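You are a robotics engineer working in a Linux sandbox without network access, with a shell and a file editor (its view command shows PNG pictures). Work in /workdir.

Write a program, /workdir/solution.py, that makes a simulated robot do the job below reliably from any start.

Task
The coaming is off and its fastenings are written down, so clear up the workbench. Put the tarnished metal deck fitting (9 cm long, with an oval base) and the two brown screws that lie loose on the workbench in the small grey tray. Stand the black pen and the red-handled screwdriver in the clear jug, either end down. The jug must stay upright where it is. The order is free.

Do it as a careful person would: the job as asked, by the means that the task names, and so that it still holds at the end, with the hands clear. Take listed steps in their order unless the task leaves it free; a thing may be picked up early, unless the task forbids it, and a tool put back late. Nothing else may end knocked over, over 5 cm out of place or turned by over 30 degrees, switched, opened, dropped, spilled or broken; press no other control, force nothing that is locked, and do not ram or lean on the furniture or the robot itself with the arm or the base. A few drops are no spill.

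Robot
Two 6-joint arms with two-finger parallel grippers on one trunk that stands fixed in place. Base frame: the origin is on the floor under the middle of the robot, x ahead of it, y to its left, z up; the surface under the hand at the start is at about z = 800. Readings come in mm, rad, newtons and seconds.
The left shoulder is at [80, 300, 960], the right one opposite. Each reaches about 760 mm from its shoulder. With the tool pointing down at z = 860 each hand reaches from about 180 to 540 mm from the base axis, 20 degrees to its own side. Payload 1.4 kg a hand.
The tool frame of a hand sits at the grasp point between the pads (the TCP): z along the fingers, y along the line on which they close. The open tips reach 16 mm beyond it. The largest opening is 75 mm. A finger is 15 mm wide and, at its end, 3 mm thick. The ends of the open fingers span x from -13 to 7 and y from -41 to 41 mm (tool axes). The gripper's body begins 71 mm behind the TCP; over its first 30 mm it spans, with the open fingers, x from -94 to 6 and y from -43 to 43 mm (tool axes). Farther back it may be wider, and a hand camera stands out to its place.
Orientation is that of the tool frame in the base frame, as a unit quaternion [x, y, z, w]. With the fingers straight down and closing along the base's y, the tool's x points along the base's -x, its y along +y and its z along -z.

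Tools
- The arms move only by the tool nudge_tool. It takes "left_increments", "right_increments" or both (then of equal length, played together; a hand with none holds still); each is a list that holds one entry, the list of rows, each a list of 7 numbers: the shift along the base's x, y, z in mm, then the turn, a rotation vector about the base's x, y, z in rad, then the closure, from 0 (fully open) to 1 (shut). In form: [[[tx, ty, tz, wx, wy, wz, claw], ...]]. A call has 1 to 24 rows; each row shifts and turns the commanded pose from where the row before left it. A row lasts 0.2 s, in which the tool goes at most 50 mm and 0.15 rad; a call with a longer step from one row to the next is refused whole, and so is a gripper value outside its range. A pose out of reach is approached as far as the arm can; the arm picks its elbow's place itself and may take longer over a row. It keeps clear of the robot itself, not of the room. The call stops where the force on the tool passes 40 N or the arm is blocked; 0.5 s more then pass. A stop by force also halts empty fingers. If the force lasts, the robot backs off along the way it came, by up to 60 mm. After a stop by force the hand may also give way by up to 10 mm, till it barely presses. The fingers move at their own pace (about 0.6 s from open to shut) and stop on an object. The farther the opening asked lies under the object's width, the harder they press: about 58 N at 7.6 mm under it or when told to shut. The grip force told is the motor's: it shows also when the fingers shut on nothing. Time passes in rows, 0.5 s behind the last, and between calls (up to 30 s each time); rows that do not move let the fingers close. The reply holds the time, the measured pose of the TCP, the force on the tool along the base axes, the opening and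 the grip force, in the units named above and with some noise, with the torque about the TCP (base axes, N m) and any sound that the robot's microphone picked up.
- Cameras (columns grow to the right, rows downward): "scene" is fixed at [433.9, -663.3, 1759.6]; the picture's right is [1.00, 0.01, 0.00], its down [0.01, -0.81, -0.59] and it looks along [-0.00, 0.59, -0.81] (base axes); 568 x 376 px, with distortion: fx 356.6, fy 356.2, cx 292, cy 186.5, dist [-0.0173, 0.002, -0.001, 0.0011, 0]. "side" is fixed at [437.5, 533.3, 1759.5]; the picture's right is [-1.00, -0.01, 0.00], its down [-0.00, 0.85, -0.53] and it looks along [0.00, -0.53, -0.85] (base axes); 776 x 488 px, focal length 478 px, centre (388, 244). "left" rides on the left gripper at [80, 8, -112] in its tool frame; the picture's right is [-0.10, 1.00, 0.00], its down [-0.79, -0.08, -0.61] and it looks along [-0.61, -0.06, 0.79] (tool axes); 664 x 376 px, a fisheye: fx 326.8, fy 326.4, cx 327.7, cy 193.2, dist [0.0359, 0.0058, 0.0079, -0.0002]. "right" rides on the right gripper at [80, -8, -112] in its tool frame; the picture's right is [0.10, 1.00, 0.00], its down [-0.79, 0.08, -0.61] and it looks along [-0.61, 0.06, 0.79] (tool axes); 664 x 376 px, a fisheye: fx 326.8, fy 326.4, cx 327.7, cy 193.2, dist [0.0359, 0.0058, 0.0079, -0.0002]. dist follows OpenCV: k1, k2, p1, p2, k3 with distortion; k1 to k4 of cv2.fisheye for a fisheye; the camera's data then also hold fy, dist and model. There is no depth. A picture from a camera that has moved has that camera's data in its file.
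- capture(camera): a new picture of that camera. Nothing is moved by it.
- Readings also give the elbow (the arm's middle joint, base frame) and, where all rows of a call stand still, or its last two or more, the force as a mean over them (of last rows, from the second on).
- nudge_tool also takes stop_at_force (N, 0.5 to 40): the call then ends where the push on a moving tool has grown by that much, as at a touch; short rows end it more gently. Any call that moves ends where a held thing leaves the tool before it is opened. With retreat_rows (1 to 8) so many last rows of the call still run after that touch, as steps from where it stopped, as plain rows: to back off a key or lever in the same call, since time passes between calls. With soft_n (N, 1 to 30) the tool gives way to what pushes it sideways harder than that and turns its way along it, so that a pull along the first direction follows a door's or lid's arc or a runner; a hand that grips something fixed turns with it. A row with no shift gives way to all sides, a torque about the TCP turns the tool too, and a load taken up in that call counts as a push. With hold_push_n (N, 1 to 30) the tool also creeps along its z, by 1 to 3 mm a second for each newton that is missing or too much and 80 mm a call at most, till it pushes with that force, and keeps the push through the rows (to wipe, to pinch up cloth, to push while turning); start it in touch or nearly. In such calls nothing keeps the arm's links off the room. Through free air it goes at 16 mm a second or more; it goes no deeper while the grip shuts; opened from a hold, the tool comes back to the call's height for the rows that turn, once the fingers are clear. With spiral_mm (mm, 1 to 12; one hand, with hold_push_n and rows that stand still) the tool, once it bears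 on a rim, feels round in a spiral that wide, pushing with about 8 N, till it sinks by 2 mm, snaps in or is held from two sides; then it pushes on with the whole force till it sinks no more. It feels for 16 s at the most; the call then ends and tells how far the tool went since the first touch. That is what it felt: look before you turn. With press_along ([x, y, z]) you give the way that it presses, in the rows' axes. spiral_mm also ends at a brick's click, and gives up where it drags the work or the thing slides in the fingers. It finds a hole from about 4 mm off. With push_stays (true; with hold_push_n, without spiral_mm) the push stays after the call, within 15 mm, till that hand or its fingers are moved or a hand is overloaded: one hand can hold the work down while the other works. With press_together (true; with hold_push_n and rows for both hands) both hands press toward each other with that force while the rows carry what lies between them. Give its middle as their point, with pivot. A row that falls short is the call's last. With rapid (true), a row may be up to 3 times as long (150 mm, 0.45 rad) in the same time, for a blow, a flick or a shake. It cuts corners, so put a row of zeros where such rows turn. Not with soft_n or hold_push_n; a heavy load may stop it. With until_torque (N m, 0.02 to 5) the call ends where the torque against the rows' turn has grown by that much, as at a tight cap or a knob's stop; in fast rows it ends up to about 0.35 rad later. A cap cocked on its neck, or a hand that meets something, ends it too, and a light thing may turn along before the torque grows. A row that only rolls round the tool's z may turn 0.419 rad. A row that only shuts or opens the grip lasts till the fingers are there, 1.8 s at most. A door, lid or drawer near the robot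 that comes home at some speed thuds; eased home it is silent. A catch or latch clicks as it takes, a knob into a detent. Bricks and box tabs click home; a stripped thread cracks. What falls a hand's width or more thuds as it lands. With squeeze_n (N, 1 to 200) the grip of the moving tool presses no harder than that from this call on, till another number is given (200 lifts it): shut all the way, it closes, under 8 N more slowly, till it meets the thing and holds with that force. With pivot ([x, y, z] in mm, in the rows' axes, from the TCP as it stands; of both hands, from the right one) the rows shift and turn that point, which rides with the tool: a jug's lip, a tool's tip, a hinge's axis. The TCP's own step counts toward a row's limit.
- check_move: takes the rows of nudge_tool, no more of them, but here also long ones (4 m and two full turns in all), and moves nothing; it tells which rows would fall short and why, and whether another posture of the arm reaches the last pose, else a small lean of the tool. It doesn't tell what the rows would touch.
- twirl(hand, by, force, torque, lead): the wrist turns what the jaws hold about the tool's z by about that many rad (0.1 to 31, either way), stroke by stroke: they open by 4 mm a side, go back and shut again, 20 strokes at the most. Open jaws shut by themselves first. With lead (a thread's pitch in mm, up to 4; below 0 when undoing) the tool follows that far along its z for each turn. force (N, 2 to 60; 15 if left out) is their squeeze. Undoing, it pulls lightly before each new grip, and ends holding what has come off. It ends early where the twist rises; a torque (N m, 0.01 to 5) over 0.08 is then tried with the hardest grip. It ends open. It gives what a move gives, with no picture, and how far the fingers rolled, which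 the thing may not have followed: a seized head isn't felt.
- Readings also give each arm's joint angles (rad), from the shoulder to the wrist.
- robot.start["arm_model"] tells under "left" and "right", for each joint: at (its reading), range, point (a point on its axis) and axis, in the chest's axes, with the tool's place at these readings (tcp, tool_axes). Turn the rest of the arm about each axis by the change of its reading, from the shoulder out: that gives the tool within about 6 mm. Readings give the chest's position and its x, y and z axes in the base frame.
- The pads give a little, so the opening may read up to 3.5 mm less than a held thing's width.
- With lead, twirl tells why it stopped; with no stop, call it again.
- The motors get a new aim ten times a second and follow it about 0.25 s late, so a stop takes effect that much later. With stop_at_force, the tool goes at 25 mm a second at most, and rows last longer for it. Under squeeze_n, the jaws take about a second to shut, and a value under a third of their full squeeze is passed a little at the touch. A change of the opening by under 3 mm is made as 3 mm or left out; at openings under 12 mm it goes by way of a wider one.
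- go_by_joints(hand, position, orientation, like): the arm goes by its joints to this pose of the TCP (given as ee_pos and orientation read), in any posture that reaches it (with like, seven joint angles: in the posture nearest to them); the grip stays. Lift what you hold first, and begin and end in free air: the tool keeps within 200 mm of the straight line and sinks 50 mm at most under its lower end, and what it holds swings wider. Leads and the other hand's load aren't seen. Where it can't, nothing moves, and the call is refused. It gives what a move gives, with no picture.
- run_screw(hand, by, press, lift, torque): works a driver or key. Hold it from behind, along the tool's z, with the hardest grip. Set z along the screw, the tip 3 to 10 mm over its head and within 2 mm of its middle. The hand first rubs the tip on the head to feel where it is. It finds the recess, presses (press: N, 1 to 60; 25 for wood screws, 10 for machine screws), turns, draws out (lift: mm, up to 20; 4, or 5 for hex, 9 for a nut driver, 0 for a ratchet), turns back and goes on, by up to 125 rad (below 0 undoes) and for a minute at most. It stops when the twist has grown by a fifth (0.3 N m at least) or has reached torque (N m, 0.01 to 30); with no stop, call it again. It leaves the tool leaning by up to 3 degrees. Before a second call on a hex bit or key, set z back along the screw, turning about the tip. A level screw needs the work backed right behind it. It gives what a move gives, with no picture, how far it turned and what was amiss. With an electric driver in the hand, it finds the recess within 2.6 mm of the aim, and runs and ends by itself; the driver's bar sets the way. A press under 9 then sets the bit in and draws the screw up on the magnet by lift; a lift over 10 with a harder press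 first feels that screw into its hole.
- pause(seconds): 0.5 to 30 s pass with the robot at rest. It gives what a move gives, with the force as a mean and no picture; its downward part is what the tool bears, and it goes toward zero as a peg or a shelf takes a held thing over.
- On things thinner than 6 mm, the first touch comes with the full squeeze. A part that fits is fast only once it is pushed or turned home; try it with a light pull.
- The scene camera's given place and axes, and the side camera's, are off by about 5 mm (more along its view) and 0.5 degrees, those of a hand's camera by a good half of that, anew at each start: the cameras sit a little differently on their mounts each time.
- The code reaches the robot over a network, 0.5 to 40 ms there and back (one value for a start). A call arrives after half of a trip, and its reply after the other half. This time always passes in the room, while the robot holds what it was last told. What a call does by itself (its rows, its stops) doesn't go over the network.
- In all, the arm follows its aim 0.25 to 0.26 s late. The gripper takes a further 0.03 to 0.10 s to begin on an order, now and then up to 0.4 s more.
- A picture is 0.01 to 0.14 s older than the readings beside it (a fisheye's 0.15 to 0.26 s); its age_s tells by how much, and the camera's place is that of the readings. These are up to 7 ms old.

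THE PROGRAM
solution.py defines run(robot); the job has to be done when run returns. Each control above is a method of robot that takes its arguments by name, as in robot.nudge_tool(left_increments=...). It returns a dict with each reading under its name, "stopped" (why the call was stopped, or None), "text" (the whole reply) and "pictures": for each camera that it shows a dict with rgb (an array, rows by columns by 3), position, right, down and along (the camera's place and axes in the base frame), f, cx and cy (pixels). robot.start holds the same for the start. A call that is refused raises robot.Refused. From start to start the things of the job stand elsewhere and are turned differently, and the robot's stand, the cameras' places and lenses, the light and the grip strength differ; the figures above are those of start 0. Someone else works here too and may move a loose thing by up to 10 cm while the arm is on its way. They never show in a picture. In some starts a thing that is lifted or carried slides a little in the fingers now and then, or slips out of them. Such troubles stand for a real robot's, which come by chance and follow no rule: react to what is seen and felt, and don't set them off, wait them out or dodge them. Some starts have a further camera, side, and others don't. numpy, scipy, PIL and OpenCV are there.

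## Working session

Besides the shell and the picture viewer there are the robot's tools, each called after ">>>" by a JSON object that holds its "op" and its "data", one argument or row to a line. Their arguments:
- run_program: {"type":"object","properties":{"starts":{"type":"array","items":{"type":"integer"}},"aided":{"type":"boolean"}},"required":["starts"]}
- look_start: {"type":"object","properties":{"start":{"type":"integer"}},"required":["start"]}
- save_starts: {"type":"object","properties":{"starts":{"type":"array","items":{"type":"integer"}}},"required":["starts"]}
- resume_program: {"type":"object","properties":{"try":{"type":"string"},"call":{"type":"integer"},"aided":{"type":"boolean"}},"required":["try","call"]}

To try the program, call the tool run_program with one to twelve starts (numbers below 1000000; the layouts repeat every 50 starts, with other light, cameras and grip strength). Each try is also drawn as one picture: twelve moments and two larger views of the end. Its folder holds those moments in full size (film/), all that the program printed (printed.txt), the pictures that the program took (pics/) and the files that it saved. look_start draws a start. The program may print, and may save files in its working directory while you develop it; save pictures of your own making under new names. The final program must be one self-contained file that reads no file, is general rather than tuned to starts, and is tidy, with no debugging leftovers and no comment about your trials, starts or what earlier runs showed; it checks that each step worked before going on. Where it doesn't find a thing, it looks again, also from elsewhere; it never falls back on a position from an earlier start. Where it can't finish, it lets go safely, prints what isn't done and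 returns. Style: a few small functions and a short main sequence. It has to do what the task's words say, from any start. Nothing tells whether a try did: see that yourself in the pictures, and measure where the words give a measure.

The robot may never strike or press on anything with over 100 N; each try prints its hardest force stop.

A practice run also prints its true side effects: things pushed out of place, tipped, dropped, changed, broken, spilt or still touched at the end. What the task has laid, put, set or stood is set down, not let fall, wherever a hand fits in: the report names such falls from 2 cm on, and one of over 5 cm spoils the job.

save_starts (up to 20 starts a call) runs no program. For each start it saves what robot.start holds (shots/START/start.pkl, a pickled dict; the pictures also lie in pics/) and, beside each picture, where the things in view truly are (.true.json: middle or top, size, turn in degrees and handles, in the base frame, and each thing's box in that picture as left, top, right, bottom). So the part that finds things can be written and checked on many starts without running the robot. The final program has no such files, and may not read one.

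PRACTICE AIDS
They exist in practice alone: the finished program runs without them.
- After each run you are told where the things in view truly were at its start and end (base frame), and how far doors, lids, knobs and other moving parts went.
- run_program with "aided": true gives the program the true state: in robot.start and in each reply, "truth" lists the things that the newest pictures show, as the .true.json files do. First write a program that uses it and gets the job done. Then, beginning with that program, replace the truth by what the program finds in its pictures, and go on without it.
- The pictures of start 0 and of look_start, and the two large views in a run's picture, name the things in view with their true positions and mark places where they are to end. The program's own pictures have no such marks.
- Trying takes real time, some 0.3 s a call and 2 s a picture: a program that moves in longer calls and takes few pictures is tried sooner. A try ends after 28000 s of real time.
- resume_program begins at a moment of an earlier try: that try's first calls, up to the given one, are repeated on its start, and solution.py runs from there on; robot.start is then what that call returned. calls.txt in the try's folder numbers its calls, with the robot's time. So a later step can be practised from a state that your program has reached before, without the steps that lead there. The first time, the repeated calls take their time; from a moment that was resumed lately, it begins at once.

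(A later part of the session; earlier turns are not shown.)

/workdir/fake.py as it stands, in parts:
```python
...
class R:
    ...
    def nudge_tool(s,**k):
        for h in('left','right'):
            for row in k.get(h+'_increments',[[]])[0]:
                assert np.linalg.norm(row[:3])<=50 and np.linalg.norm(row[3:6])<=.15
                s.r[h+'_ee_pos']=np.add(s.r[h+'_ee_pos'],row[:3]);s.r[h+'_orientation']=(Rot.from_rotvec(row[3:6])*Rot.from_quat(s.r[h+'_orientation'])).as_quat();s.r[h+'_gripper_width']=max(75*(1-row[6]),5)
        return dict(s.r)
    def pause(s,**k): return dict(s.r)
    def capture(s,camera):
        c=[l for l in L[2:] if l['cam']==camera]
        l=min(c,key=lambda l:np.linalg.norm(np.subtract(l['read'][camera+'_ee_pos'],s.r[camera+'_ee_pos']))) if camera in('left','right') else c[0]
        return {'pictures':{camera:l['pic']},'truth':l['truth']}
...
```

View /workdir/v/a.png

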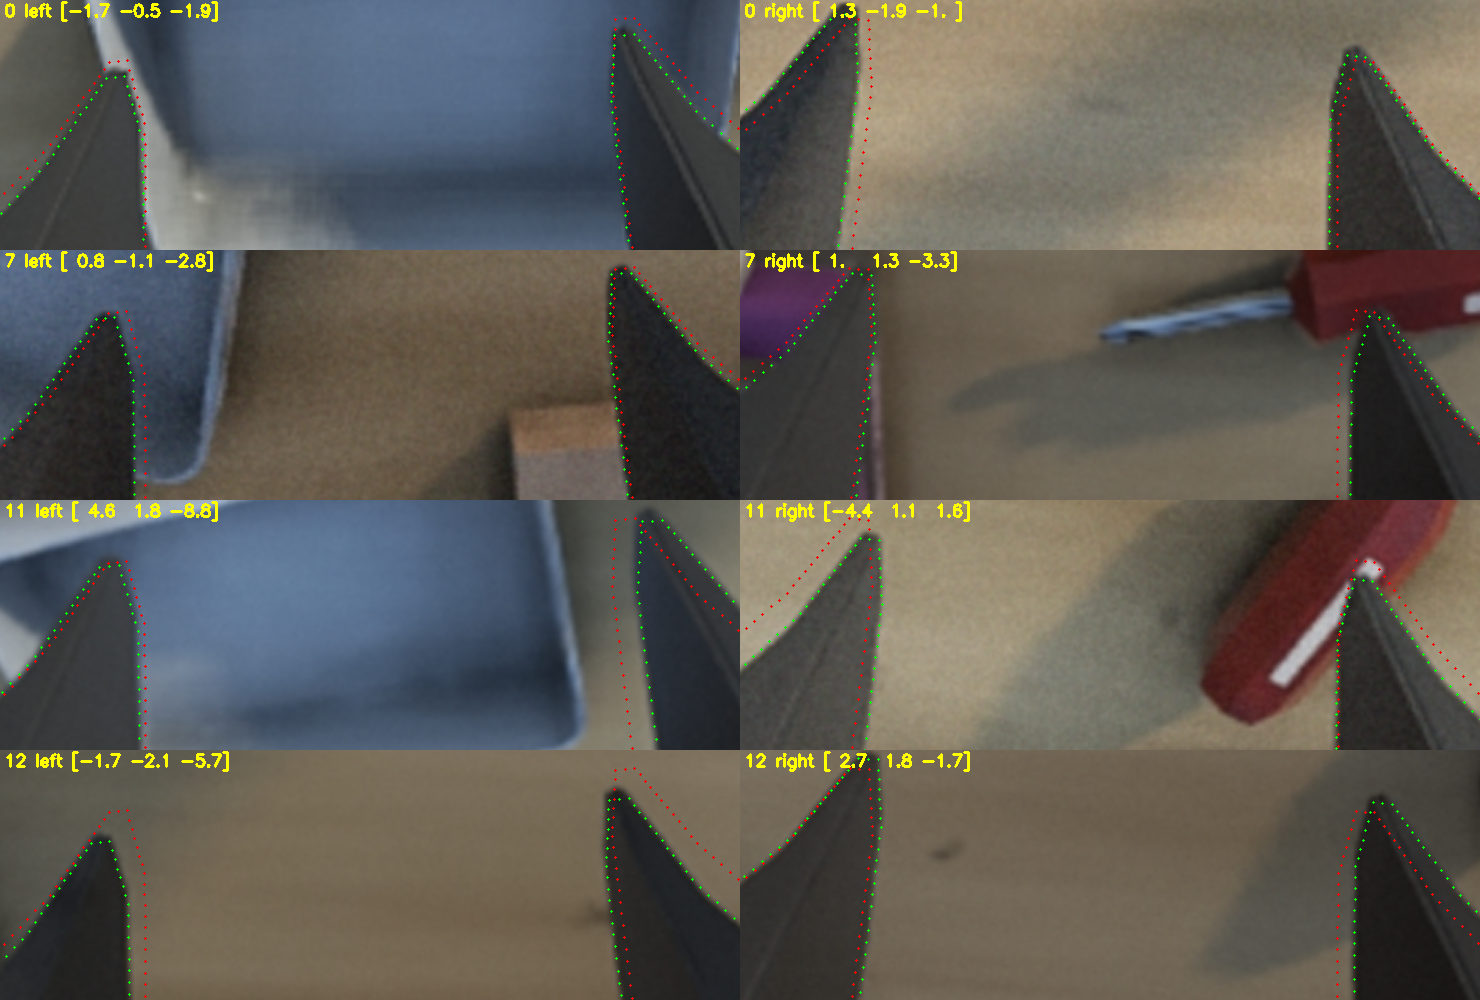

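```bash
cd /workdir; grep -E " 3(7[6-9]|8[0-9])\.[0-9] " runs/013_start8/calls.txt; awk '$1>376 && $1<390' runs/013_start8/moves.txt; sed -n '/plan_pick pen left (407/,$p' runs/013_start11/events.txt | grep -v "resink\|find .* v[0-9]* .*done\|grip [1-9]\|held" | awk '$1>449' | cut -c1-125 | grep -v "find \(tray\|jug\)" | head -60
cat > solution.py <<'EOF'
import numpy as np
def run(robot):
    def show(tag):
        T=robot.capture(camera='scene')['truth']
        print(tag,[(t['name'][-6:],t['centre'],t['tilt'],t['yaw']) for t in T if t['name'] in('red screwdriver','black pen')])
    show('held');c=1-40/75
    robot.nudge_tool(right_increments=[[[0]*6+[c]]*2]);show('open')
    for i in range(2): robot.pause(seconds=1);show('wait')
    for i in range(3):
        r=robot.nudge_tool(right_increments=[[[2,1,12,0,0,0,c]]]);show('up %s'%r['right_ee_pos'])
EOF
```

```text
203 377.3 s nudge_tool
204 378.8 s nudge_tool
205 380.3 s nudge_tool
206 380.4 s capture
207 382.1 s nudge_tool
208 383.8 s nudge_tool
209 388.4 s nudge_tool
377.3 nudge_tool [('right_increments', 5)] ('r', [556.0, -41.0, 939.0], [1.0, 1.0, 1.0], 26.1)
378.8 nudge_tool [('right_increments', 5)] ('r', [558.0, -40.0, 935.0], [2.0, 1.0, 3.0], 26.1)
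380.3 nudge_tool [('right_increments', 5)] ('r', [560.0, -39.0, 935.0], [0.0, 0.0, 4.0], 26.1)
382.1 nudge_tool [('right_increments', 3)] ('r', [560.0, -39.0, 935.0], [0.0, -0.0, 0.0], 40.0)
383.8 nudge_tool [('right_increments', 6)] ('r', [563.0, -37.0, 995.0], [-3.0, -3.0, -4.0], 40.0)
388.4 nudge_tool [('right_increments', 16)] ('r', [292.0, -442.0, 1002.0], [6.0, -2.0, 2.0], 40.0)
 449.5   grip 0 -> w 12.3 f 52
 451.2   rose w 12.3 z 873
 451.2 plan_put InJug (624,24,930|h-25 t68 l1) 9.7 clear 4
 460.3    MOVED black pen [422.  30. 908.] by 125
 460.3 plan_put InJug (609,30,930|h-32 t65 l-0) 9.6 clear 4
 465.4    MOVED black pen [ 594.   30. 1053.] by 225
 465.4   hover est-plan 4 true foot over rim 42.0 true-est [-13.   1.   2.]
 473.7   touch high -7.1 miss [ 2.7 -1.2] [-0.8 -1.3  0. ] Fz 3.2 w 9.9
 473.7    MOVED black pen [601.  29. 870.] by 183
 473.7   landed pen true-est [-14.   2.   6.] z 870.0 tilt 85
 476.8   rose w 23.8 z 979
 476.8 plan_pick screwdriver right (405,-237,816|h-19 t3 l-0) open 65 OnBench [10012.1, 1089.0, 1447.5, 12.2]
 488.4    MOVED black pen [607.  18. 852.] by 22
 488.4 find screwdriver v28 1.19 (403,-238|158) off(4,4,-1) z813 reg 0.2deg 2.3mm
 488.4 plan_pick screwdriver right (402,-238,816|h-24 t3 l0) open 66 OnBench [1089.2, 12.3]
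 499.0   touch high 1.6 miss [-0.4  0.5] [ 0.  -0.   0.2] Fz 6.8 w 65.9
 503.2   grip 0 -> w 25.5 f 52
 505.4   rose w 0.0 z 881
 505.4 TROUBLE pick the screwdriver isn't in the fingers
 505.4 plan_pick screwdriver right (403,-238,816|h-25 t2 l1) open 66 OnBench [10337.2, 1088.8, 1586.6, 12.3]
 511.7 find screwdriver v29 1.26 (402,-239|158) off(4,3,1) z813 reg 0.4deg 1.5mm
 511.7 plan_pick screwdriver right (402,-239,816|h-21 t-0 l-1) open 62 OnBench [1088.7, 12.2]
 522.2   touch high 2.2 miss [-0.1  0.9] [-0.   0.1 -0. ] Fz 4.9 w 61.8
 526.4   grip 0 -> w 25.3 f 53
 528.1   rose w 25.3 z 883
 528.1 plan_put OnBench (366,-32,816|h68 t-0 l-1) 12.2 clear 50
 537.7   touch high 3.2 miss [0.8 0.2] [ 0.  -0.3  0.1] Fz 2.7 w 25.3
 537.7    MOVED red screwdriver [367. -36. 814.] by 208
 537.7   landed screwdriver true-est [-0. -4. -2.] z 814.0 tilt 2
 540.8   rose w 39.3 z 888
 540.8 plan_pick screwdriver right (368,-29,817|h67 t6 l0) open 65 OnBench [22.6, 2322.1, 12.4, 12.3]
 547.1 find screwdriver v30 1.13 (369,-29|-111) off(2,7,1) z813 reg 0.2deg 1.6mm
 547.1 plan_pick screwdriver right (369,-29,817|h69 t3 l1) open 64 OnBench [2417.3, 12.3]
 556.8   touch high 2.7 miss [0.9 0. ] [ 0.  -0.   0.2] Fz 4.8 w 64.0
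 560.9   grip 0 -> w 25.3 f 52
 562.6   rose w 25.3 z 881
 562.6 plan_put OnBench (371,-29,817|h74 t3 l1) 12.2 clear 55
 570.8   touch high 2.4 miss [ 0.2 -0.2] [ 0.2 -0.4 -0.2] Fz 3.6 w 25.3
 570.8   landed screwdriver true-est [-1. -8. -2.] z 813.0 tilt 1
 573.9   rose w 39.3 z 887
 573.9 plan_pick screwdriver right (371,-28,816|h72 t2 l1) open 63 OnBench [17.8, 1081.6, 12.5, 12.3]
 580.5 find screwdriver v31 1.14 (370,-31|-105) off(0,6,1) z813 reg 0.1deg 0.9mm
 580.5 plan_pick screwdriver right (370,-32,816|h76 t4 l-0) open 64 OnBench [1079.1, 12.2]
 590.3   touch high 2.9 miss [-0.3 -0.4] [0.2 0.1 0.1] Fz 4.6 w 64.0
 594.4   grip 0 -> w 25.5 f 52
 596.1   rose w 25.5 z 882
 596.1 plan_put OnBench (363,-22,816|h74 t4 l-0) 12.2 clear 46
 603.0   touch high 3.1 miss [-0.4 -0. ] [ 0.1 -0.6 -0.1] Fz 2.9 w 25.5
 603.0    MOVED red screwdriver [362. -28. 813.] by 9
 603.0   landed screwdriver true-est [-1. -7. -3.] z 813.0 tilt 2
 606.1   rose w 39.3 z 889
 606.1 plan_pick screwdriver right (364,-19,816|h74 t1 l-1) open 66 OnBench [18.9, 2093.9, 12.5, 12.3]
 613.0 find screwdriver v32 1.06 (364,-22|-105) off(2,6,-0) z813 reg 0.2deg 0.9mm
 613.0 plan_pick screwdriver right (364,-21,817|h77 t4 l-1) open 66 OnBench [1082.7, 12.3]
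 624.6   touch high 3.1 miss [-0.3 -0. ] [ 0.2 -0.   0.2] Fz 5.4 w 65.9
 628.7   grip 0 -> w 25.5 f 52
 630.4   rose w 25.5 z 881
 630.4 plan_put OnBench (364,-8,817|h70 t4 l-1) 12.2 clear 47
 637.5   touch high 2.9 miss [ 0.6 -0.1] [-0.3 -0.1 -0. ] Fz 4.0 w 25.5
 637.5    MOVED red screwdriver [363. -16. 813.] by 12
```

```bash
cd /workdir && ls && cat build.sh && wc -l src/*.py hooks.py && cat src/a_geo.py src/b_view.py
```

```text
ba.py
build.sh
cache
cache2
cam.py
data.py
dev.py
devtruth.py
dist.py
ev.py
fake.py
fitcam.py
fitdata.py
hooks.py
kin.py
mont.py
mos.py
o1.txt
o2.txt
ortho.py
pics
probe1.py
probe2.py
probe3.py
probe_base.py
runs
s1.py
s2.py
s3.py
shots
solution.py
src
start0
stats.py
sub.py
t1.py
t10.py
t11.py
t12.py
t13.py
t14.py
t15.py
t16.py
t2.py
t20.py
t21.py
t22.py
t23.py
t24.py
t25.py
t26.py
t27.py
t28.py
t29.py
t3.py
t30.py
t31.py
t32.py
t33.py
t4.py
t5.py
t6.py
t7.py
t8.py
t9.py
truth.py
v
vis.py
#!/bin/sh
cd /workdir; cat src/a_geo.py src/b_view.py src/c_find.py src/d_plan.py src/e_act.py > solution.py
[ "$1" = final ] || cat hooks.py >> solution.py
  149 src/a_geo.py
  171 src/b_view.py
  115 src/c_find.py
  196 src/d_plan.py
  308 src/e_act.py
  112 hooks.py
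 1051 total
"""Clear the workbench: fitting and screws into the tray, pen and screwdriver into the jug.

Lengths are in mm and angles in rad; poses are 4x4 frames in the robot's base frame.
"""
from dataclasses import dataclass
from functools import partial
from itertools import product

import cv2
import numpy as np
from scipy import ndimage
from scipy.linalg import block_diag
from scipy.spatial.distance import cdist
from scipy.spatial.transform import Rotation

BENCH = 800.0
CORNER, SPAN = np.array([120.0, -780.0]), np.array([900.0, 1560.0])  # the mapped area
SIDE = {"left": 1, "right": -1}
UPPER, FORE, FORE_BEND, WRIST, HAND = 264.0, 252.2, 0.2402, 74.0, np.array([44.0, 0.0, 166.4])
LIMITS = np.array([[-2.4, -1.53, 0.45, -1.535, -1.535, -2.059], [2.4, 2.059, 3.054, 1.535, 1.535, 2.059]])
CAMERA = np.array([80.0, 0.0, -112.0])  # in the tool's frame
RANDOM = np.random.default_rng(0)


@dataclass(eq=False)
class Thing:
    """Its frame lies in the middle of its axis, `level` over its underside, with x toward the tip (the jug's handle)."""
    kind: str
    length: float
    width: float
    level: float
    goal: "Thing" = None
    pose: np.ndarray = None
    done: bool = False
    lost: bool = True  # its pose, if it has one, is only where it was seen last


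class Trouble(Exception):
    """A step that didn't work."""


def require(condition, problem):
    if not condition:
        raise Trouble(problem)


# ---------------------------------------------------------------- geometry

def frame(x=0, y=0, z=0, yaw=0, lean=0, pitch=0):
    """Frames shifted to x, y, z and then turned about their z, x and y."""
    values = np.stack(np.broadcast_arrays(x, y, z, yaw, lean, pitch), -1).astype(float)
    flat = values.reshape(-1, 6)
    frames = np.tile(np.eye(4), (len(flat), 1, 1))
    frames[:, :3, 3], frames[:, :3, :3] = flat[:, :3], Rotation.from_euler("ZXY", flat[:, 3:]).as_matrix()
    return frames.reshape(*values.shape[:-1], 4, 4)


def tool(x, y, z, heading=0, tilt=0, lean=0):
    """Tool poses: fingers down, then tilted to point along the heading, away from the camera."""
    return frame(x, y, z, heading, lean, np.pi - tilt)


def carry(frames, points):
    return np.asarray(points) @ frames[..., :3, :3].swapaxes(-1, -2) + frames[..., None, :3, 3]


def offset(frames, change):
    """Frames turned about their own origin (rotation vector) and shifted, both in base axes."""
    moved = frames.copy()
    moved[..., :3, :3] = Rotation.from_rotvec(change[..., :3]).as_matrix() @ frames[..., :3, :3]
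    moved[..., :3, 3] += change[..., 3:]
    return moved


def change(start, end):
    return np.r_[Rotation.from_matrix(end[:3, :3] @ start[:3, :3].T).as_rotvec(), end[:3, 3] - start[:3, 3]]


def apart(start, end):
    """The way from one pose to another: its shift, or what its turn is worth."""
    step = change(start, end)
    return max(350 * np.linalg.norm(step[:3]), np.linalg.norm(step[3:]))


def even_steps(corners, pace):
    """Evenly spaced poses from the first corner through the others, at most a pace apart."""
    legs = list(zip(corners, corners[1:]))
    marks = np.cumsum([0, *(apart(*leg) + 1e-6 for leg in legs)])
    places = np.interp(np.linspace(0, marks[-1], int(marks[-1] / pace) + 2)[1:], marks, range(len(marks)))
    return [offset(corners[i], (place - i) * change(*legs[i])) for place, i in zip(places, np.int32(np.ceil(places) - 1))]


def along(corners, step):
    """Points at most a step apart on the line through the corners."""
    parts = [np.linspace(a, b, int(np.linalg.norm(np.subtract(a, b)[:3]) / step) + 2)[1:]
             for a, b in zip(corners, corners[1:])]
    return np.concatenate([corners[:1], *parts])


def tool_at(hand, joints):
    q = np.moveaxis(joints, -1, 0)
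    elbow = frame(60, 300 * SIDE[hand], 960, q[0]) @ frame(20, pitch=q[1]) @ frame(z=UPPER, pitch=q[2] - FORE_BEND)
    wrist = elbow @ frame(z=FORE, pitch=q[3] + FORE_BEND) @ frame(z=WRIST, lean=q[4])
    return wrist @ frame(yaw=q[5]) @ frame(*HAND)


def solve(hand, poses):
    """Joint angles for tool poses; out of reach, the elbow comes out straight, beyond its limit."""
    x, y, z = np.moveaxis(carry(poses, [-HAND])[..., 0, :] - [60, 300 * SIDE[hand], 960], -1, 0)
    yaw = np.arctan2(y, x)
    turn = frame(yaw=-yaw) @ poses
    pitch = np.arctan2(turn[..., 0, 2], turn[..., 2, 2]) % (2 * np.pi)
    out, up = np.hypot(x, y) - 20 - WRIST * np.sin(pitch), z - WRIST * np.cos(pitch)
    stretch = (out**2 + up**2 - UPPER**2 - FORE**2) / (2 * UPPER * FORE)
    bend = np.arccos(np.clip(stretch, -1, 1)) - np.maximum(stretch - 1, 0)
    shoulder = np.arctan2(out, up) - np.arctan2(FORE * np.sin(bend), UPPER + FORE * np.cos(bend))
    return np.stack([yaw, shoulder, bend + FORE_BEND, pitch - shoulder - bend - FORE_BEND,
                     -np.arcsin(np.clip(turn[..., 1, 2], -1, 1)), np.arctan2(turn[..., 1, 0], turn[..., 1, 1])], -1)


def slack(joints):
    return np.minimum(joints - LIMITS[0], LIMITS[1] - joints).min(-1)


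def carry_balls(frames, balls):
    points = carry(frames, balls[..., :3])
    return np.concatenate([points, np.broadcast_to(balls[..., 3:], (*points.shape[:-1], 1))], -1)


def hand_outline():
    """Balls (x, y, z, radius) on the fingers' edges, the gripper's body, the camera and the wrist."""
    x, z = along([(6, -71), (6, 16), (-6, 16), (-13, 8), (-48, -36), (-70, -46), (-94, -51)], 9).T
    back = np.interp(z, [-52, -5, 16], [24, 7, 3])
    fingers = np.concatenate([np.c_[x, y, z, 0 * x] for y in (back, -back, back / 20, -back / 20)])
    corners = (1, 38), (1, -38), (-89, -38), (-89, 38), (1, 38)
    body = [along([(x, y, z, 5) for x, y in corners], 13) for z in (-76, -96)]
    camera = along([(0, 0, -115, 12), (75, 0, -122, 12), (94, 0, -122, 26)], 15)
    return np.concatenate([fingers, *body, camera, [(-44, 0, z, 40) for z in (-115, -140, -166, -200, -240)]])


HAND_BALLS, SIDE_MOTOR = hand_outline(), np.array([(-40, 0, 0, 40), (-70, 0, 0, 44), (-65, 0, -35, 38)])


def hand_balls(poses, joints, opening):
    """The hand's outline at these tool poses. The motor at the wrist's side doesn't turn with the last joint."""
    fingers = np.sign(HAND_BALLS[:, 1]) * (HAND_BALLS[:, 3] == 0)
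    balls = HAND_BALLS + np.multiply.outer(opening, np.outer(fingers, [0, 0.5, 0, 0]))
    wrist = poses @ frame(*-HAND, -joints[..., 5])
    return np.concatenate([carry_balls(poses, balls), carry_balls(wrist, SIDE_MOTOR)], -2)


# ---------------------------------------------------------------- pictures

def grid(cell, z, corner=CORNER, span=SPAN):
    x, y = np.meshgrid(*(np.arange(c, c + s, cell) for c, s in zip(corner, span)), indexing="ij")
    return np.stack([x, y, np.full(x.shape, z)], -1).astype(np.float32)


def ramp(value, zero, one):
    return np.clip((value - zero) / (one - zero), 0, 1)


def edge_ways(shades, points):
    """The edges on a grid of points as complex numbers: twice the edge's angle, and up to 1 for its crispness."""
    cell = points[1, 0, 0] - points[0, 0, 0]
    along_x, along_y = np.gradient(cv2.GaussianBlur(shades, (0, 0), 1 / cell), cell, axis=(0, 1))
    slope = along_x + 1j * along_y
    return np.complex64((slope**2).sum(-1) / ((np.abs(slope)**2).sum(-1) + 0.05**2))


class View:
    """A picture and its camera's place, set right by an error: a turn about the pivot, and a shift."""

    def __init__(self, picture, hand=None, joints=None, opening=0, error=np.zeros(6)):
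        self.picture, self.hand, self.joints = picture, hand, joints
        self.smooth = cv2.GaussianBlur(picture["rgb"], (0, 0), 0.7)
        self.clear = np.full(self.smooth.shape[:2], 255, np.uint8)
        self.pivot = tool_at(hand, joints)[:3, 3] if hand else np.array(picture["position"], float)
        if hand:
            self.correct(np.zeros(6))
            self.hide_gripper(tool_at(hand, joints), opening / 2)
        self.correct(error)
        wood, seen = self.sample(self.smooth, grid(6, BENCH, (330, -500), (290, 1000)))
        self.wood = np.log(np.median(wood[seen] if seen.any() else wood[0], 0) + 8).astype(np.float32)
        self.find_marks()

    def correct(self, error):
        turn = Rotation.from_rotvec(error[:3]).as_matrix()
        self.error = error
        self.axes = np.array([self.picture[axis] for axis in ("right", "down", "along")]) @ turn.T
        self.eye = self.pivot + turn @ (self.picture["position"] - self.pivot) + error[3:]

    def project(self, points):
        lens, k = self.picture, self.picture.get("dist", np.zeros(5))
        x, y, z = np.moveaxis((points - self.eye) @ self.axes.T, -1, 0)
        if lens.get("model") == "fisheye":
            r = np.hypot(x, y) + 1e-9
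            angle = np.minimum(np.arctan2(r, z), 1.6)
            x, y = [x, y] * (angle * np.polyval([*k[3::-1], 1], angle**2) / r)
        else:
            x, y = np.clip([x, y] / np.maximum(z, 1), -1.5, 1.5)
            r2 = x * x + y * y
            radial = np.polyval([k[4], k[1], k[0], 1], r2) + 2 * k[2] * y + 2 * k[3] * x
            x, y = x * radial + k[3] * r2, y * radial + k[2] * r2
        return np.stack([lens["f"] * x + lens["cx"], lens.get("fy", lens["f"]) * y + lens["cy"]], -1).astype(np.float32)

    def hide_gripper(self, pose, gap):
        finger = (7, 17, 3), (-7, 17, 3), (7, -5, 7), (7, -52, 24), (-60, -40, 3), (7, -71, 24)
        parts = [[(x, side * y, z) for x, z, back in finger for y in (gap, gap + back)] for side in (1, -1)]
        for part in [*parts, list(product((7, -94), (-45, -20, 0, 20, 45), (-50, -71)))]:
            cv2.fillConvexPoly(self.clear, cv2.convexHull(self.project(carry(pose, part)).round().astype(np.int32)), 0)
        self.clear = cv2.erode(self.clear, np.ones((15, 15)))

    def sample(self, image, points):
        """The image's values at these points in the room, and which of them are in sight."""
        pixels = self.project(points)
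        return cv2.remap(image, pixels, None, cv2.INTER_LINEAR), cv2.remap(self.clear, pixels, None, cv2.INTER_LINEAR) == 255

    def find_marks(self):
        """Marks on the bench top, seen as from straight above: their rays and their looks."""
        grey, seen = self.sample(cv2.cvtColor(self.picture["rgb"], cv2.COLOR_RGB2GRAY), grid(1.5, BENCH))
        shade, seen = np.log(grey + np.float32(15)), seen.astype(np.uint8)
        mean = cv2.GaussianBlur(shade * seen, (0, 0), 20) / (cv2.GaussianBlur(np.float32(seen), (0, 0), 20) + 1e-6)
        flat = np.clip(128 + 160.0 * seen * (shade - mean), 0, 255).astype(np.uint8)
        sift = cv2.SIFT_create(1500, contrastThreshold=0.012)
        marks = list({mark.pt: mark for mark in sift.detect(flat, cv2.erode(seen, np.ones((13, 13))))}.values())
        for mark in marks:
            mark.angle = 0
        marks, self.looks = sift.compute(flat, marks)
        spots = np.reshape([(*(CORNER + 1.5 * np.flip(mark.pt)), BENCH) for mark in marks], (-1, 3))
        self.rays = (spots - self.eye) @ self.axes.T
        odd = cv2.blur(self.cue("odd", grid(3, BENCH))[0], (7, 7))
        self.flat = ramp(odd[tuple(((spots[:, :2] - CORNER) / 3).astype(int).T)], 0.1, 0.02)

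    def cue(self, name, points):
        """How the colours at these points differ from the bench's wood, in sun or shade, and which are in sight."""
        colours, seen = self.sample(self.smooth, points)
        shades = np.log(colours + np.float32(8)) - self.wood
        red, green, blue = np.moveaxis(shades, -1, 0)
        light = (red + green + blue) / 3
        pale, olive = blue - red + light / 2, green - (red + blue) / 2
        cues = {
            "pale": lambda: np.clip(3 * pale, -0.5, 1),
            "blue": lambda: ramp(np.maximum(pale, blue - red - 0.15), 0.1, 0.3),
            "red": lambda: ramp(red - green, 0.3, 0.7),
            "olive": lambda: np.clip(olive / 0.06, -1, 1),
            "cold": lambda: blue - red,
            "black": lambda: ramp(light, -0.35, -0.8) * ramp(blue - red, -0.1, 0.15),
            "brown": lambda: ramp(pale, -0.12, -0.45) * ramp(red - green, 0.6, 0.4),
            "odd": lambda: ramp(np.hypot(np.hypot(pale / 0.2, olive / 0.045), 3 * ramp(light, -0.3, -0.9)), 0.6, 1.4),
            "straight": lambda: edge_ways(shades, points).real,
            "slanted": lambda: edge_ways(shades, points).imag}
        return cues[name](), seen

    def footing(self):
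        """Where the marks lie on the bench, their rays' slopes, and how the error moves them."""
        rays = self.rays @ self.axes
        slope = rays[:, :2] / -rays[:, 2:]
        spots = self.eye[:2] + slope * (self.eye[2] - BENCH)
        lever = np.c_[spots, np.full(len(spots), BENCH)] - self.pivot
        moves = np.concatenate([np.cross(np.eye(3), lever[:, None]), np.tile(np.eye(3), (len(spots), 1, 1))], 1)
        return spots, slope, moves[..., :2] + moves[..., 2:] * slope[:, None]


def error_link(first, second):
    """Covariance of a hand's errors in two sets of postures: offsets in its joints, and a part that drifts."""
    def offsets(q):
        arm = frame(yaw=q[:, 0])[:, :3, :3]
        wrist = (frame(yaw=q[:, 0], pitch=q[:, 1:4].sum(1)) @ frame(lean=q[:, 4]))[:, :3, :3]
        modes = np.zeros((len(q), 6, 7))
        modes[:, :3, :4] = np.stack([arm[..., 2], arm[..., 1], wrist[..., 0], wrist[..., 2]], -1) * [0.014, 0.04, 0.03, 0.045]
        modes[:, 3:, 4:] = 2.5 * arm
        return modes.reshape(-1, 7)
    drift = np.kron(np.exp(-2 * cdist(first, second, "sqeuclidean")), np.diag(np.repeat([0.01, 2.5], 3)**2))
    return offsets(first) @ offsets(second).T + drift


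def error_covariance(views):
    covariance = block_diag(*[np.diag(np.repeat([0.006, 1.0] if view.hand else [0.007, 4.0], 3)**2) for view in views])
    for hand in {view.hand for view in views} - {None}:
        own = np.repeat([view.hand == hand for view in views], 6)
        joints = np.array([view.joints for view in views if view.hand == hand])
        covariance[np.ix_(own, own)] += error_link(joints, joints)
    return covariance


def match(a, b, window):
    if min(len(a.rays), len(b.rays)) < 2:
        return np.zeros((2, 0), int)
    unlike = (a.looks**2).sum(1)[:, None] + (b.looks**2).sum(1) - 2 * a.looks @ b.looks.T
    unlike[cdist(a.footing()[0], b.footing()[0]) > window] = 600**2
    i, j = np.arange(len(unlike)), unlike.argmin(1)
    best, second = np.partition(unlike, 1, axis=1)[:, :2].T
    good = (unlike.argmin(0)[j] == i) & (best < 0.75**2 * second) & (best < 280**2)
    return i[good], j[good]


def register(views, known=(), window=60):
    """Set the views' errors so that their marks meet on the bench, and meet those of the known views."""
    every, n = [*views, *known], 6 * len(views)
    pairs = [(a, b, *match(every[a], every[b], window)) for a in range(len(views)) for b in range(a + 1, len(every))]
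    prior, fixed = np.linalg.inv(error_covariance(every)), [view.footing() for view in known]
    for scale in np.geomspace(window / 3, 1.5, 20):
        spots, slopes, moves = zip(*[view.footing() for view in views], *fixed)
        errors = np.concatenate([view.error for view in every])
        normal, gradient = prior.copy(), prior @ errors
        for a, b, i, j in pairs:
            # A mark above the bench misses only along the parallax, so the miss across it is weighed first.
            parallax = slopes[a][i] - slopes[b][j] + 1e-6
            parallax /= np.linalg.norm(parallax, axis=1, keepdims=True)
            ways = np.stack([parallax[:, ::-1] * [1, -1], parallax], 1)
            miss = np.einsum("nwk,nk->nw", ways, spots[a][i] - spots[b][j])
            weight = np.cumprod(1 / (1 + (miss / scale)**2)**2, axis=1) / (2.5 + scale / 3)**2
            weight[:, 1] *= np.maximum(every[a].flat[i] * every[b].flat[j], ramp(scale, 4, 12))
            effect = np.einsum("nwk,npk->nwp", ways, np.concatenate([moves[a][i], -moves[b][j]], 1))
            both = np.r_[6 * a:6 * a + 6, 6 * b:6 * b + 6]
            normal[np.ix_(both, both)] += np.einsum("nwp,nw,nwq->pq", effect, weight, effect)
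            gradient[both] += np.einsum("nwp,nw->p", effect, weight * miss)
        for view, error in zip(views, (errors[:n] - np.linalg.solve(normal[:n, :n], gradient[:n])).reshape(-1, 6)):
            view.correct(error)
```

```bash
cd /workdir && cat src/c_find.py
```

```text
# ---------------------------------------------------------------- finding things

def mosaic(views, cue, points):
    samples = [view.cue(cue, points) for view in views]
    return sum(values * seen for values, seen in samples) / (sum(np.float32(seen) for _, seen in samples) + 0.01)


def oval(x, y, length, width):
    return np.hypot(np.maximum(np.abs(x) - (length - width) / 2, 0), y) - width / 2


def edge_distance(thing, x, y):
    """How far points, in the thing's own axes, lie outside its footprint."""
    if thing.kind == "tray":
        return np.maximum(np.abs(x) - thing.length / 2, np.abs(y) - thing.width / 2)
    return oval(x, y, thing.length, thing.width)


def band(distance, inner, outer):
    weights = ramp(distance, inner - 1, inner + 1) * ramp(distance, outer + 1, outer - 1)
    return weights / weights.sum()


def contour(edge, level, weight):
    along_x, along_y = np.gradient(edge)
    ways = weight * band(edge, -1.5, 1.5) * np.exp(2j * np.arctan2(along_y, along_x))
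    return ("straight", level, ways.real), ("slanted", level, ways.imag)


def pattern(thing, x, y):
    """What the thing looks like: weights for cues, each on a level above the bench."""
    edge = edge_distance(thing, x, y)
    if thing.kind == "tray":
        return [("blue", level, 0.8 * (band(edge, -10, 0) - band(edge, 0, 10))) for level in (2, 31)]
    if thing.kind == "jug":
        return [("pale", 6, 2 * (band(edge, -28, -15) - band(edge, -13, -4))), ("odd", 6, -0.7 * band(edge, -8, 4)),
                *contour(edge + 13, 3, 1)]
    if thing.kind == "screwdriver":
        handle, shaft = oval(x + 21, y, 91, 25), oval(x - 46, y, 38, 6)
        return [("red", 13, band(handle, -13, 0) - band(handle, 1, 10)), ("pale", 13, 0.4 * (band(shaft, -4, 0) - band(shaft, 3, 8)))]
    if thing.kind == "pen":
        edge = np.maximum(np.abs(y) - np.interp(x, [-20, 35, 54, 66], [5.7, 5, 3, 0]), np.abs(x) - 66)
        return [("black", 6, band(edge, -8, 0) - band(edge, 1, 7)), ("odd", 6, -0.4 * band(edge, 8, 18)), *contour(edge, 6, 1)]
    if thing.kind == "fitting":
        edge = np.maximum.reduce([np.abs(x) - 43, np.abs(y) - 14, 0.7 * (np.abs(x) + np.abs(y) - 46)])  # its base plate
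        return [("odd", 4, 0.8 * band(edge, -18, 0) - 0.3 * band(edge, 1, 10) - band(edge, 15, 35)),
                ("odd", 24, 0.2 * band(oval(x, y, 50, 30), -15, 0)), ("olive", 4, 0.6 * band(edge, -18, 0)),
                *contour(edge, 3, 1.5)]
    return [("brown", 4, band(edge, -6, -1) - band(edge, 2, 7)), ("odd", 4, -0.4 * band(edge, 8, 16))]


def best_match(thing, views, others, bench, centre, reach, cell, yaws):
    """The best score of the thing's pattern near the centre, on the bench and apart from the others, and its pose."""
    corner, end = np.clip([np.subtract(centre, reach), np.add(centre, reach)], *bench)
    span = np.maximum(end - corner, 2 * cell)
    border = int((thing.length / 2 + 36) / cell)
    spots = grid(cell, 0, [-border * cell] * 2, [(2 * border + 0.5) * cell] * 2)
    points = grid(cell, BENCH, np.subtract(corner, border * cell), np.add(span, 2 * border * cell))
    on_bench = (points[..., 0] > bench[0][0] + 4) & (points[..., 0] < bench[1][0] - 4)
    images = [on_bench * mosaic(views, cue, points + np.float32([0, 0, level]))
              for cue, level, _ in pattern(thing, *spots.T[:2])]
    points = points[border:-border, border:-border]
    taken, found = gaps_to(others, points) < 10, []
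    for yaw in yaws:
        layers = pattern(thing, *np.moveaxis(carry(frame(yaw=-yaw), spots), -1, 0)[:2])
        score = sum(cv2.matchTemplate(image, np.float32(layer[2]), cv2.TM_CCORR) for image, layer in zip(images, layers))
        score[taken] = -1
        best = np.unravel_index(score.argmax(), score.shape)
        found.append((score[best], frame(*points[best][:2], BENCH + thing.level, yaw)))
    return max(found, key=lambda entry: entry[0])


def gaps_to(things, points):
    """Distance of points on the bench from the nearest of the things."""
    gaps = np.full(points.shape[:-1], np.inf)
    for thing in things:
        x, y, _ = np.moveaxis(carry(np.linalg.inv(frame(*thing.pose[:3, 3], heading(thing.pose))), points), -1, 0)
        gaps = np.minimum(gaps, edge_distance(thing, x, y))
    return gaps


def heading(pose):
    return np.arctan2(pose[1, 0], pose[0, 0])


def locate(thing, views, others, bench, centre=(0, 0), reach=1000):
    """The score and pose of the thing's best match: first roughly, then finely."""
    turn = {"jug": 0.1, "pen": 2 * np.pi, "screwdriver": 2 * np.pi}.get(thing.kind, np.pi)
    step = 0.1 if thing.kind == "pen" else 0.2
    _, pose = best_match(thing, views, others, bench, centre, reach, 2, np.arange(0, turn, step))
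    yaws = heading(pose) + np.add.outer([0, np.pi] if turn > np.pi else 0, np.linspace(-step, step, 9))
    return best_match(thing, views, others, bench, pose[:2, 3], 14, 1, yaws.ravel())


def handle_direction(pose, views):
    """Where round the jug at this pose the views show an upright bar of colder colour than what lies behind it."""
    turns, z = np.meshgrid(np.radians(np.arange(360)), np.arange(35, 125, 3))
    points = pose[:3, 3] + np.stack([94 * np.cos(turns), 94 * np.sin(turns), z], -1)
    total, count = 0, 60
    for view in views:
        across = np.cross([0, 0, 1], points - view.eye)
        across /= np.linalg.norm(across, axis=-1, keepdims=True)
        cold, seen = zip(*[view.cue("cold", points + step * across) for step in (-13, -3, 3, 13)])
        bar = ramp((cold[1] + cold[2]) / 2 - np.maximum(cold[0], cold[3]), 0, 0.05)
        total, count = total + (bar * np.all(seen, 0)).sum(0), count + np.all(seen, 0).sum(0)
    return np.radians(ndimage.gaussian_filter1d(total / count, 3, mode="wrap").argmax())


def bench_extent(odd):
    """The x of the bench's near and far edges, from the map of what isn't wood."""
    rows, _ = ndimage.label(ndimage.median_filter(np.median(odd[:, 200:-200], 1), 21) < 0.3)
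    x = CORNER[0] + 2 * np.flatnonzero(rows == np.bincount(rows)[1:].argmax() + 1)
    return x[0], x[-1]
```

```bash
cd /workdir && cat src/d_plan.py
```

```text
# ---------------------------------------------------------------- planning

IMPOSSIBLE = 1000
HOVER = 70
LIDS = {"tray": np.array([(-20, 0, -13, 45), (20, 0, -13, 45)]), "jug": np.array([(0, 0, 95, 60)])}


def outline(thing):
    """Balls (x, y, z, radius) that outline the thing in its own frame."""
    l, w = thing.length / 2, thing.width / 2
    if thing.kind == "tray":
        return along([(x * (l - 2), y * (w - 2), 30, 2) for x, y in ((1, 1), (1, -1), (-1, -1), (-1, 1), (1, 1))], 2)
    if thing.kind == "jug":
        rim = [((w - 2) * np.cos(turn), (w - 2) * np.sin(turn), 143, 2) for turn in np.linspace(0, 2 * np.pi, 150)]
        return np.r_[rim, along([(w + 10, 0, 125, 11), (w + 35, 0, 125, 11)], 5)]
    body = along([(w - l, 0, 0, w), (l - w, 0, 0, w)], 8)
    return np.r_[body, body + [0, 0, 28, -3]] if thing.kind == "fitting" else body


class Room:
    """What the arm has to keep off: a height map, kept as one distance map for each height."""

    def __init__(self, things, clutter=False, hollow=None):
        tops = np.zeros((SPAN / 2).astype(int), np.float32) + np.float32(BENCH + 48) * clutter
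        tops[:10] = BENCH + 240  # the robot's own trunk
        balls = [ball for thing in things for ball in carry_balls(thing.pose, outline(thing))]
        for thing in things:
            if thing.goal is None and thing is not hollow:
                balls += list(carry_balls(thing.pose, LIDS[thing.kind]))
        for x, y, z, radius in sorted(balls, key=lambda ball: ball[2] + ball[3]):
            cell = np.round(([x, y] - CORNER) / 2).astype(int)
            cv2.circle(tops, cell[::-1].tolist(), round(radius / 2), 16 * round((z + radius + 4) / 16), -1)
        self.tops = np.unique(tops)[1:]
        self.gaps = 2 * np.dstack([cv2.distanceTransform(np.uint8(tops < top), cv2.DIST_L2, 5) for top in self.tops])

    def clearance(self, balls):
        cells = np.round((balls[..., :2] - CORNER) / 2).clip(0, SPAN / 2 - 1).astype(int)
        above = np.maximum(np.float32(balls[..., 2:3]) - self.tops, 0)
        return (np.sqrt((self.gaps[cells[..., 0], cells[..., 1]]**2 + above**2).min(-1)) - balls[..., 3]).min(-1)

    def free_air(self, balls):
        return np.minimum(self.clearance(balls), (balls[..., 2] - balls[..., 3]).min(-1) - BENCH)


def search(cost, bounds, rounds=16, size=200):
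    """The cheapest parameters within the bounds that breeding from random samples finds, and their cost."""
    low, high = np.transpose(bounds)
    samples = RANDOM.uniform(low, high, (5 * size, len(low)))
    costs = cost(*samples.T)
    for spread in np.geomspace(0.4, 0.03, rounds):
        best = np.argsort(costs)[:size // 5]
        mother, father = samples[RANDOM.choice(best, (2, size))]
        dice = RANDOM.random(mother.shape)
        young = np.where(dice < 0.25, father, mother) + (dice > 0.6) * RANDOM.normal(0, spread * (high - low), dice.shape)
        young = young.clip(low, high)
        samples, costs = np.r_[samples[best], young], np.r_[costs[best], cost(*young.T)]
    return samples[costs.argmin()], costs.min()


def shortfall(value, needed, wanted):
    """No cost from the wanted value up, 10 at the needed one, IMPOSSIBLE below it."""
    lack = np.maximum(wanted - value, 0) / (wanted - needed)
    return np.where(lack > 1, IMPOSSIBLE * lack, 10 * lack**2)


def descent_cost(arm, room, poses, opening, rise):
    """How hard it is to come straight down to these tool poses."""
    joints = arm.joints(poses)
    reach = np.minimum(slack(joints), slack(arm.joints(frame(z=rise) @ poses)))
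    balls = hand_balls(poses, joints, opening)
    behind = balls[..., np.r_[HAND_BALLS[:, 2] < -30, [True] * len(SIDE_MOTOR)], :]  # all but the fingertips
    over_bench = (behind[..., 2] - behind[..., 3]).min(-1) - BENCH
    return shortfall(reach, 0.03, 0.3) + shortfall(room.clearance(balls), 3, 18) + shortfall(over_bench, 10, 24)


def grip_bounds(thing, to_stand):
    """Ranges of a grip's place along the thing, side, tilt, lean, skew and opening."""
    end, opening = 12 - thing.length / 2, (thing.width + 12, min(thing.width + 40, 74))
    if to_stand:  # by its blunt end and tilted back, so that it sticks far out of the fingers
        return [(end, end + 4), (1, 1), (-0.45, -0.2), (-0.25, 0.25), (-0.15, 0.15), opening]
    place = {"screw": (0, 0), "fitting": (-16, 16), "pen": (end + 5, 35), "screwdriver": (end + 5, 0)}[thing.kind]
    return [place, (0, 1), (-0.3, 0.75), (-0.35, 0.35), (-0.8, 0.8), opening]


def picking(arm, room, thing, pose, place, side, tilt, lean, skew, opening):
    """Tool poses that pick up the thing at this pose, the grips (tool in the thing's frame), and their cost."""
    grips = tool(place, 0, 0, np.pi * np.round(side), tilt, lean) @ frame(z=-14)
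    tips = carry(grips, [(x, y * (thing.width / 2 + 2), 16) for x in (-6, 6) for y in (-1, 1)])
    grips = frame(z=-thing.level - tips[..., 2].min(-1)) @ grips
    poses = pose @ frame(place, yaw=skew) @ frame(-place) @ grips
    upright, square = {"fitting": (0.09, 0.28), "screw": (0.14, 0.25)}.get(thing.kind, (0.17, 0.35))
    awkward = (lean / upright)**2 + (skew / square)**2 + (tilt / 0.5)**2 + (3 * place / thing.length)**2
    return poses, grips, awkward + descent_cost(arm, room, poses, opening, HOVER)


def lying(thing, x, y, floor, yaw, lean, pitch):
    """Poses in which the thing just touches the floor, and what its slope costs."""
    raised = (thing.length * np.abs(np.sin(pitch)) + thing.width * np.abs(np.sin(lean))) / 2
    return frame(x, y, floor + thing.level + raised, yaw, lean, pitch), (raised / 3.5)**2


class InTray:
    """Screws go to one end of the tray, which leaves room for the fitting."""
    bounds = [(-50, 50), (-30, 30), (-np.pi, np.pi), (-0.4, 0.4), (-0.5, 0.5)]
    rise, leeway, to_stand, is_goal = HOVER, 20, False, True

    def poses(self, thing, x, y, *turns):
        poses, cost = lying(thing, x, y, 2, *turns)
        return thing.goal.pose @ poses, cost + (thing.kind == "screw") * (50 - x) / 6


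class InJug:
    """Tip down on the jug's floor and a little slanted, so that the hand clears the rim."""
    bounds = [(0, 24), (-np.pi, np.pi), (0, 2 * np.pi), (-0.3, 0.3), (0, 0.45)]
    rise, leeway, to_stand, is_goal = 175, 45, True, True

    def poses(self, thing, radius, bearing, yaw, lean, slant):
        x, y = thing.goal.pose[0, 3] + radius * np.cos(bearing), thing.goal.pose[1, 3] + radius * np.sin(bearing)
        poses = frame(x, y, BENCH + 6, yaw, lean, np.pi / 2 - slant) @ frame(-thing.length / 2)
        return poses, (radius / 20)**2 + (lean / 0.2)**2


class OnBench:
    """A stop on the way, from where the arm nearest to the goal gets a good grip."""
    bounds = [(260, 560), (-450, 450), (-np.pi, np.pi), (-0.3, 0.3), (-0.15, 0.15), (0, 1)]
    rise, leeway, to_stand, is_goal = HOVER, 25, False, False

    def __init__(self, next_arm, room):
        self.next_arm, self.room = next_arm, room

    def poses(self, thing, x, y, yaw, lean, pitch, side):
        poses, cost = lying(thing, x, y, BENCH, yaw, lean, pitch)
        grip = (12 - thing.length / 2, 1, -0.42) if thing.goal.kind == "jug" else (0, side, 0.2)
        again = picking(self.next_arm, self.room, thing, frame(x, y, BENCH + thing.level, yaw), *grip, 0, 0, thing.width + 36)[2]
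        return poses, 10 + cost + again + shortfall(self.room.clearance(carry_balls(poses, outline(thing))), 15, 50)


def putting(arm, room, contents, thing, grips, spot, *values):
    """Tool poses that put the gripped thing down at the spot, and their cost. The goal's contents may be touched."""
    poses, cost = spot.poses(thing, *values)
    load, tools, opening = carry_balls(poses, outline(thing)), poses @ grips, thing.width + 10
    tips = carry_balls(tools, np.array([(0, -opening / 2, 9, 7), (0, opening / 2, 9, 7)]))
    crowded = np.minimum(contents.clearance(load), contents.clearance(tips))
    cost = cost + shortfall(room.clearance(load), 1, 10) + 5 * ramp(crowded, 8, -12)
    return tools, cost + descent_cost(arm, room, tools, opening, spot.rise)


def plan_look(arm, room, rest, thing, next_pose, wide):
    """A tool pose near the next one from which the hand's camera sees the thing well, past the fingers and their load."""
    wanted = 400 if wide else 145 + thing.length * (1 if thing.goal else 1.4)
    aside = 0.5 * (arm.load is not None)

    def poses(yaw, tilt, lean, distance, down, across):
        ray = frame(pitch=-down) @ frame(lean=across) @ frame(z=distance)
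        return tool(*thing.pose[:3, 3], yaw, tilt, lean) @ frame(*-(CAMERA + ray[..., :3, 3]).T)

    def cost(*values):
        tools = poses(*values)
        joints, sight = arm.joints(tools), carry(tools, [CAMERA])[:, 0] - thing.pose[:3, 3]
        ray = thing.pose[:3, 3] + [0, 0, 8] + sight[:, None] * np.linspace(0, 1, 25)[:, None]
        hidden = ramp(rest.clearance(np.dstack([ray, np.zeros(ray.shape[:2])])), 15, 0)
        slant = np.linalg.norm(sight[:, :2], axis=1) / sight[:, 2]
        framing = ((values[4] - 0.38) / 0.06)**2 + ((np.abs(values[5]) - aside) / 0.15)**2 + ((values[3] - wanted) / 25)**2
        return (shortfall(slack(joints), 0.03, 0.2) + shortfall(room.free_air(arm.balls(tools, joints)), 15, 45)
                + 10 * hidden + 2 * slant**2 + framing + 2 * ((joints - arm.joints(next_pose))**2).sum(1))

    values, least = search(cost, [(-np.pi, np.pi), (-0.5, 0.8), (-0.4, 0.4), (150, 480), (0.2, 0.5), (-0.7, 0.7)], 12, 150)
    require(least < IMPOSSIBLE, f"there is no view of the {thing.kind}")
    return poses(*values)


def plan_route(arm, room, start, end):
    """Joint angles along a curve from start to end that bends up or aside as far as the room asks."""
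    t = np.linspace(0, 1, 25)[:, None]

    def curves(*bends):
        first, second = np.moveaxis(np.reshape(np.transpose(bends), (-1, 2, 1, 6)), 1, 0)
        return start + t * (end - start) + 3 * t * (1 - t) * ((1 - t) * first + t * second)

    def free_air(joints):
        flat = joints.reshape(-1, 6)
        return room.free_air(arm.balls(arm.poses(flat), flat)).reshape(len(joints), -1)

    def cost(*bends):
        joints = curves(*bends)
        tight = (np.maximum(45 - free_air(joints), 0)**3).mean(1) / 1000
        return tight + np.square(bends).sum(0) + IMPOSSIBLE * np.maximum(0.02 - slack(joints[:, 1:]).min(1), 0)

    bends = np.zeros(12)
    if cost(*bends[:, None])[0] > 0.2:
        bends = search(cost, [(-0.4, 0.4), (-0.9, 0.1), (-0.6, 0.6), (-0.8, 0.5), (-0.2, 0.2), (0, 0)] * 2, 8, 40)[0]
    free = free_air(curves(*bends))[0]
    require(free.min() >= min(0, free[0], free[-1]), "there is no free way")
    return curves(*bends)[0]
```

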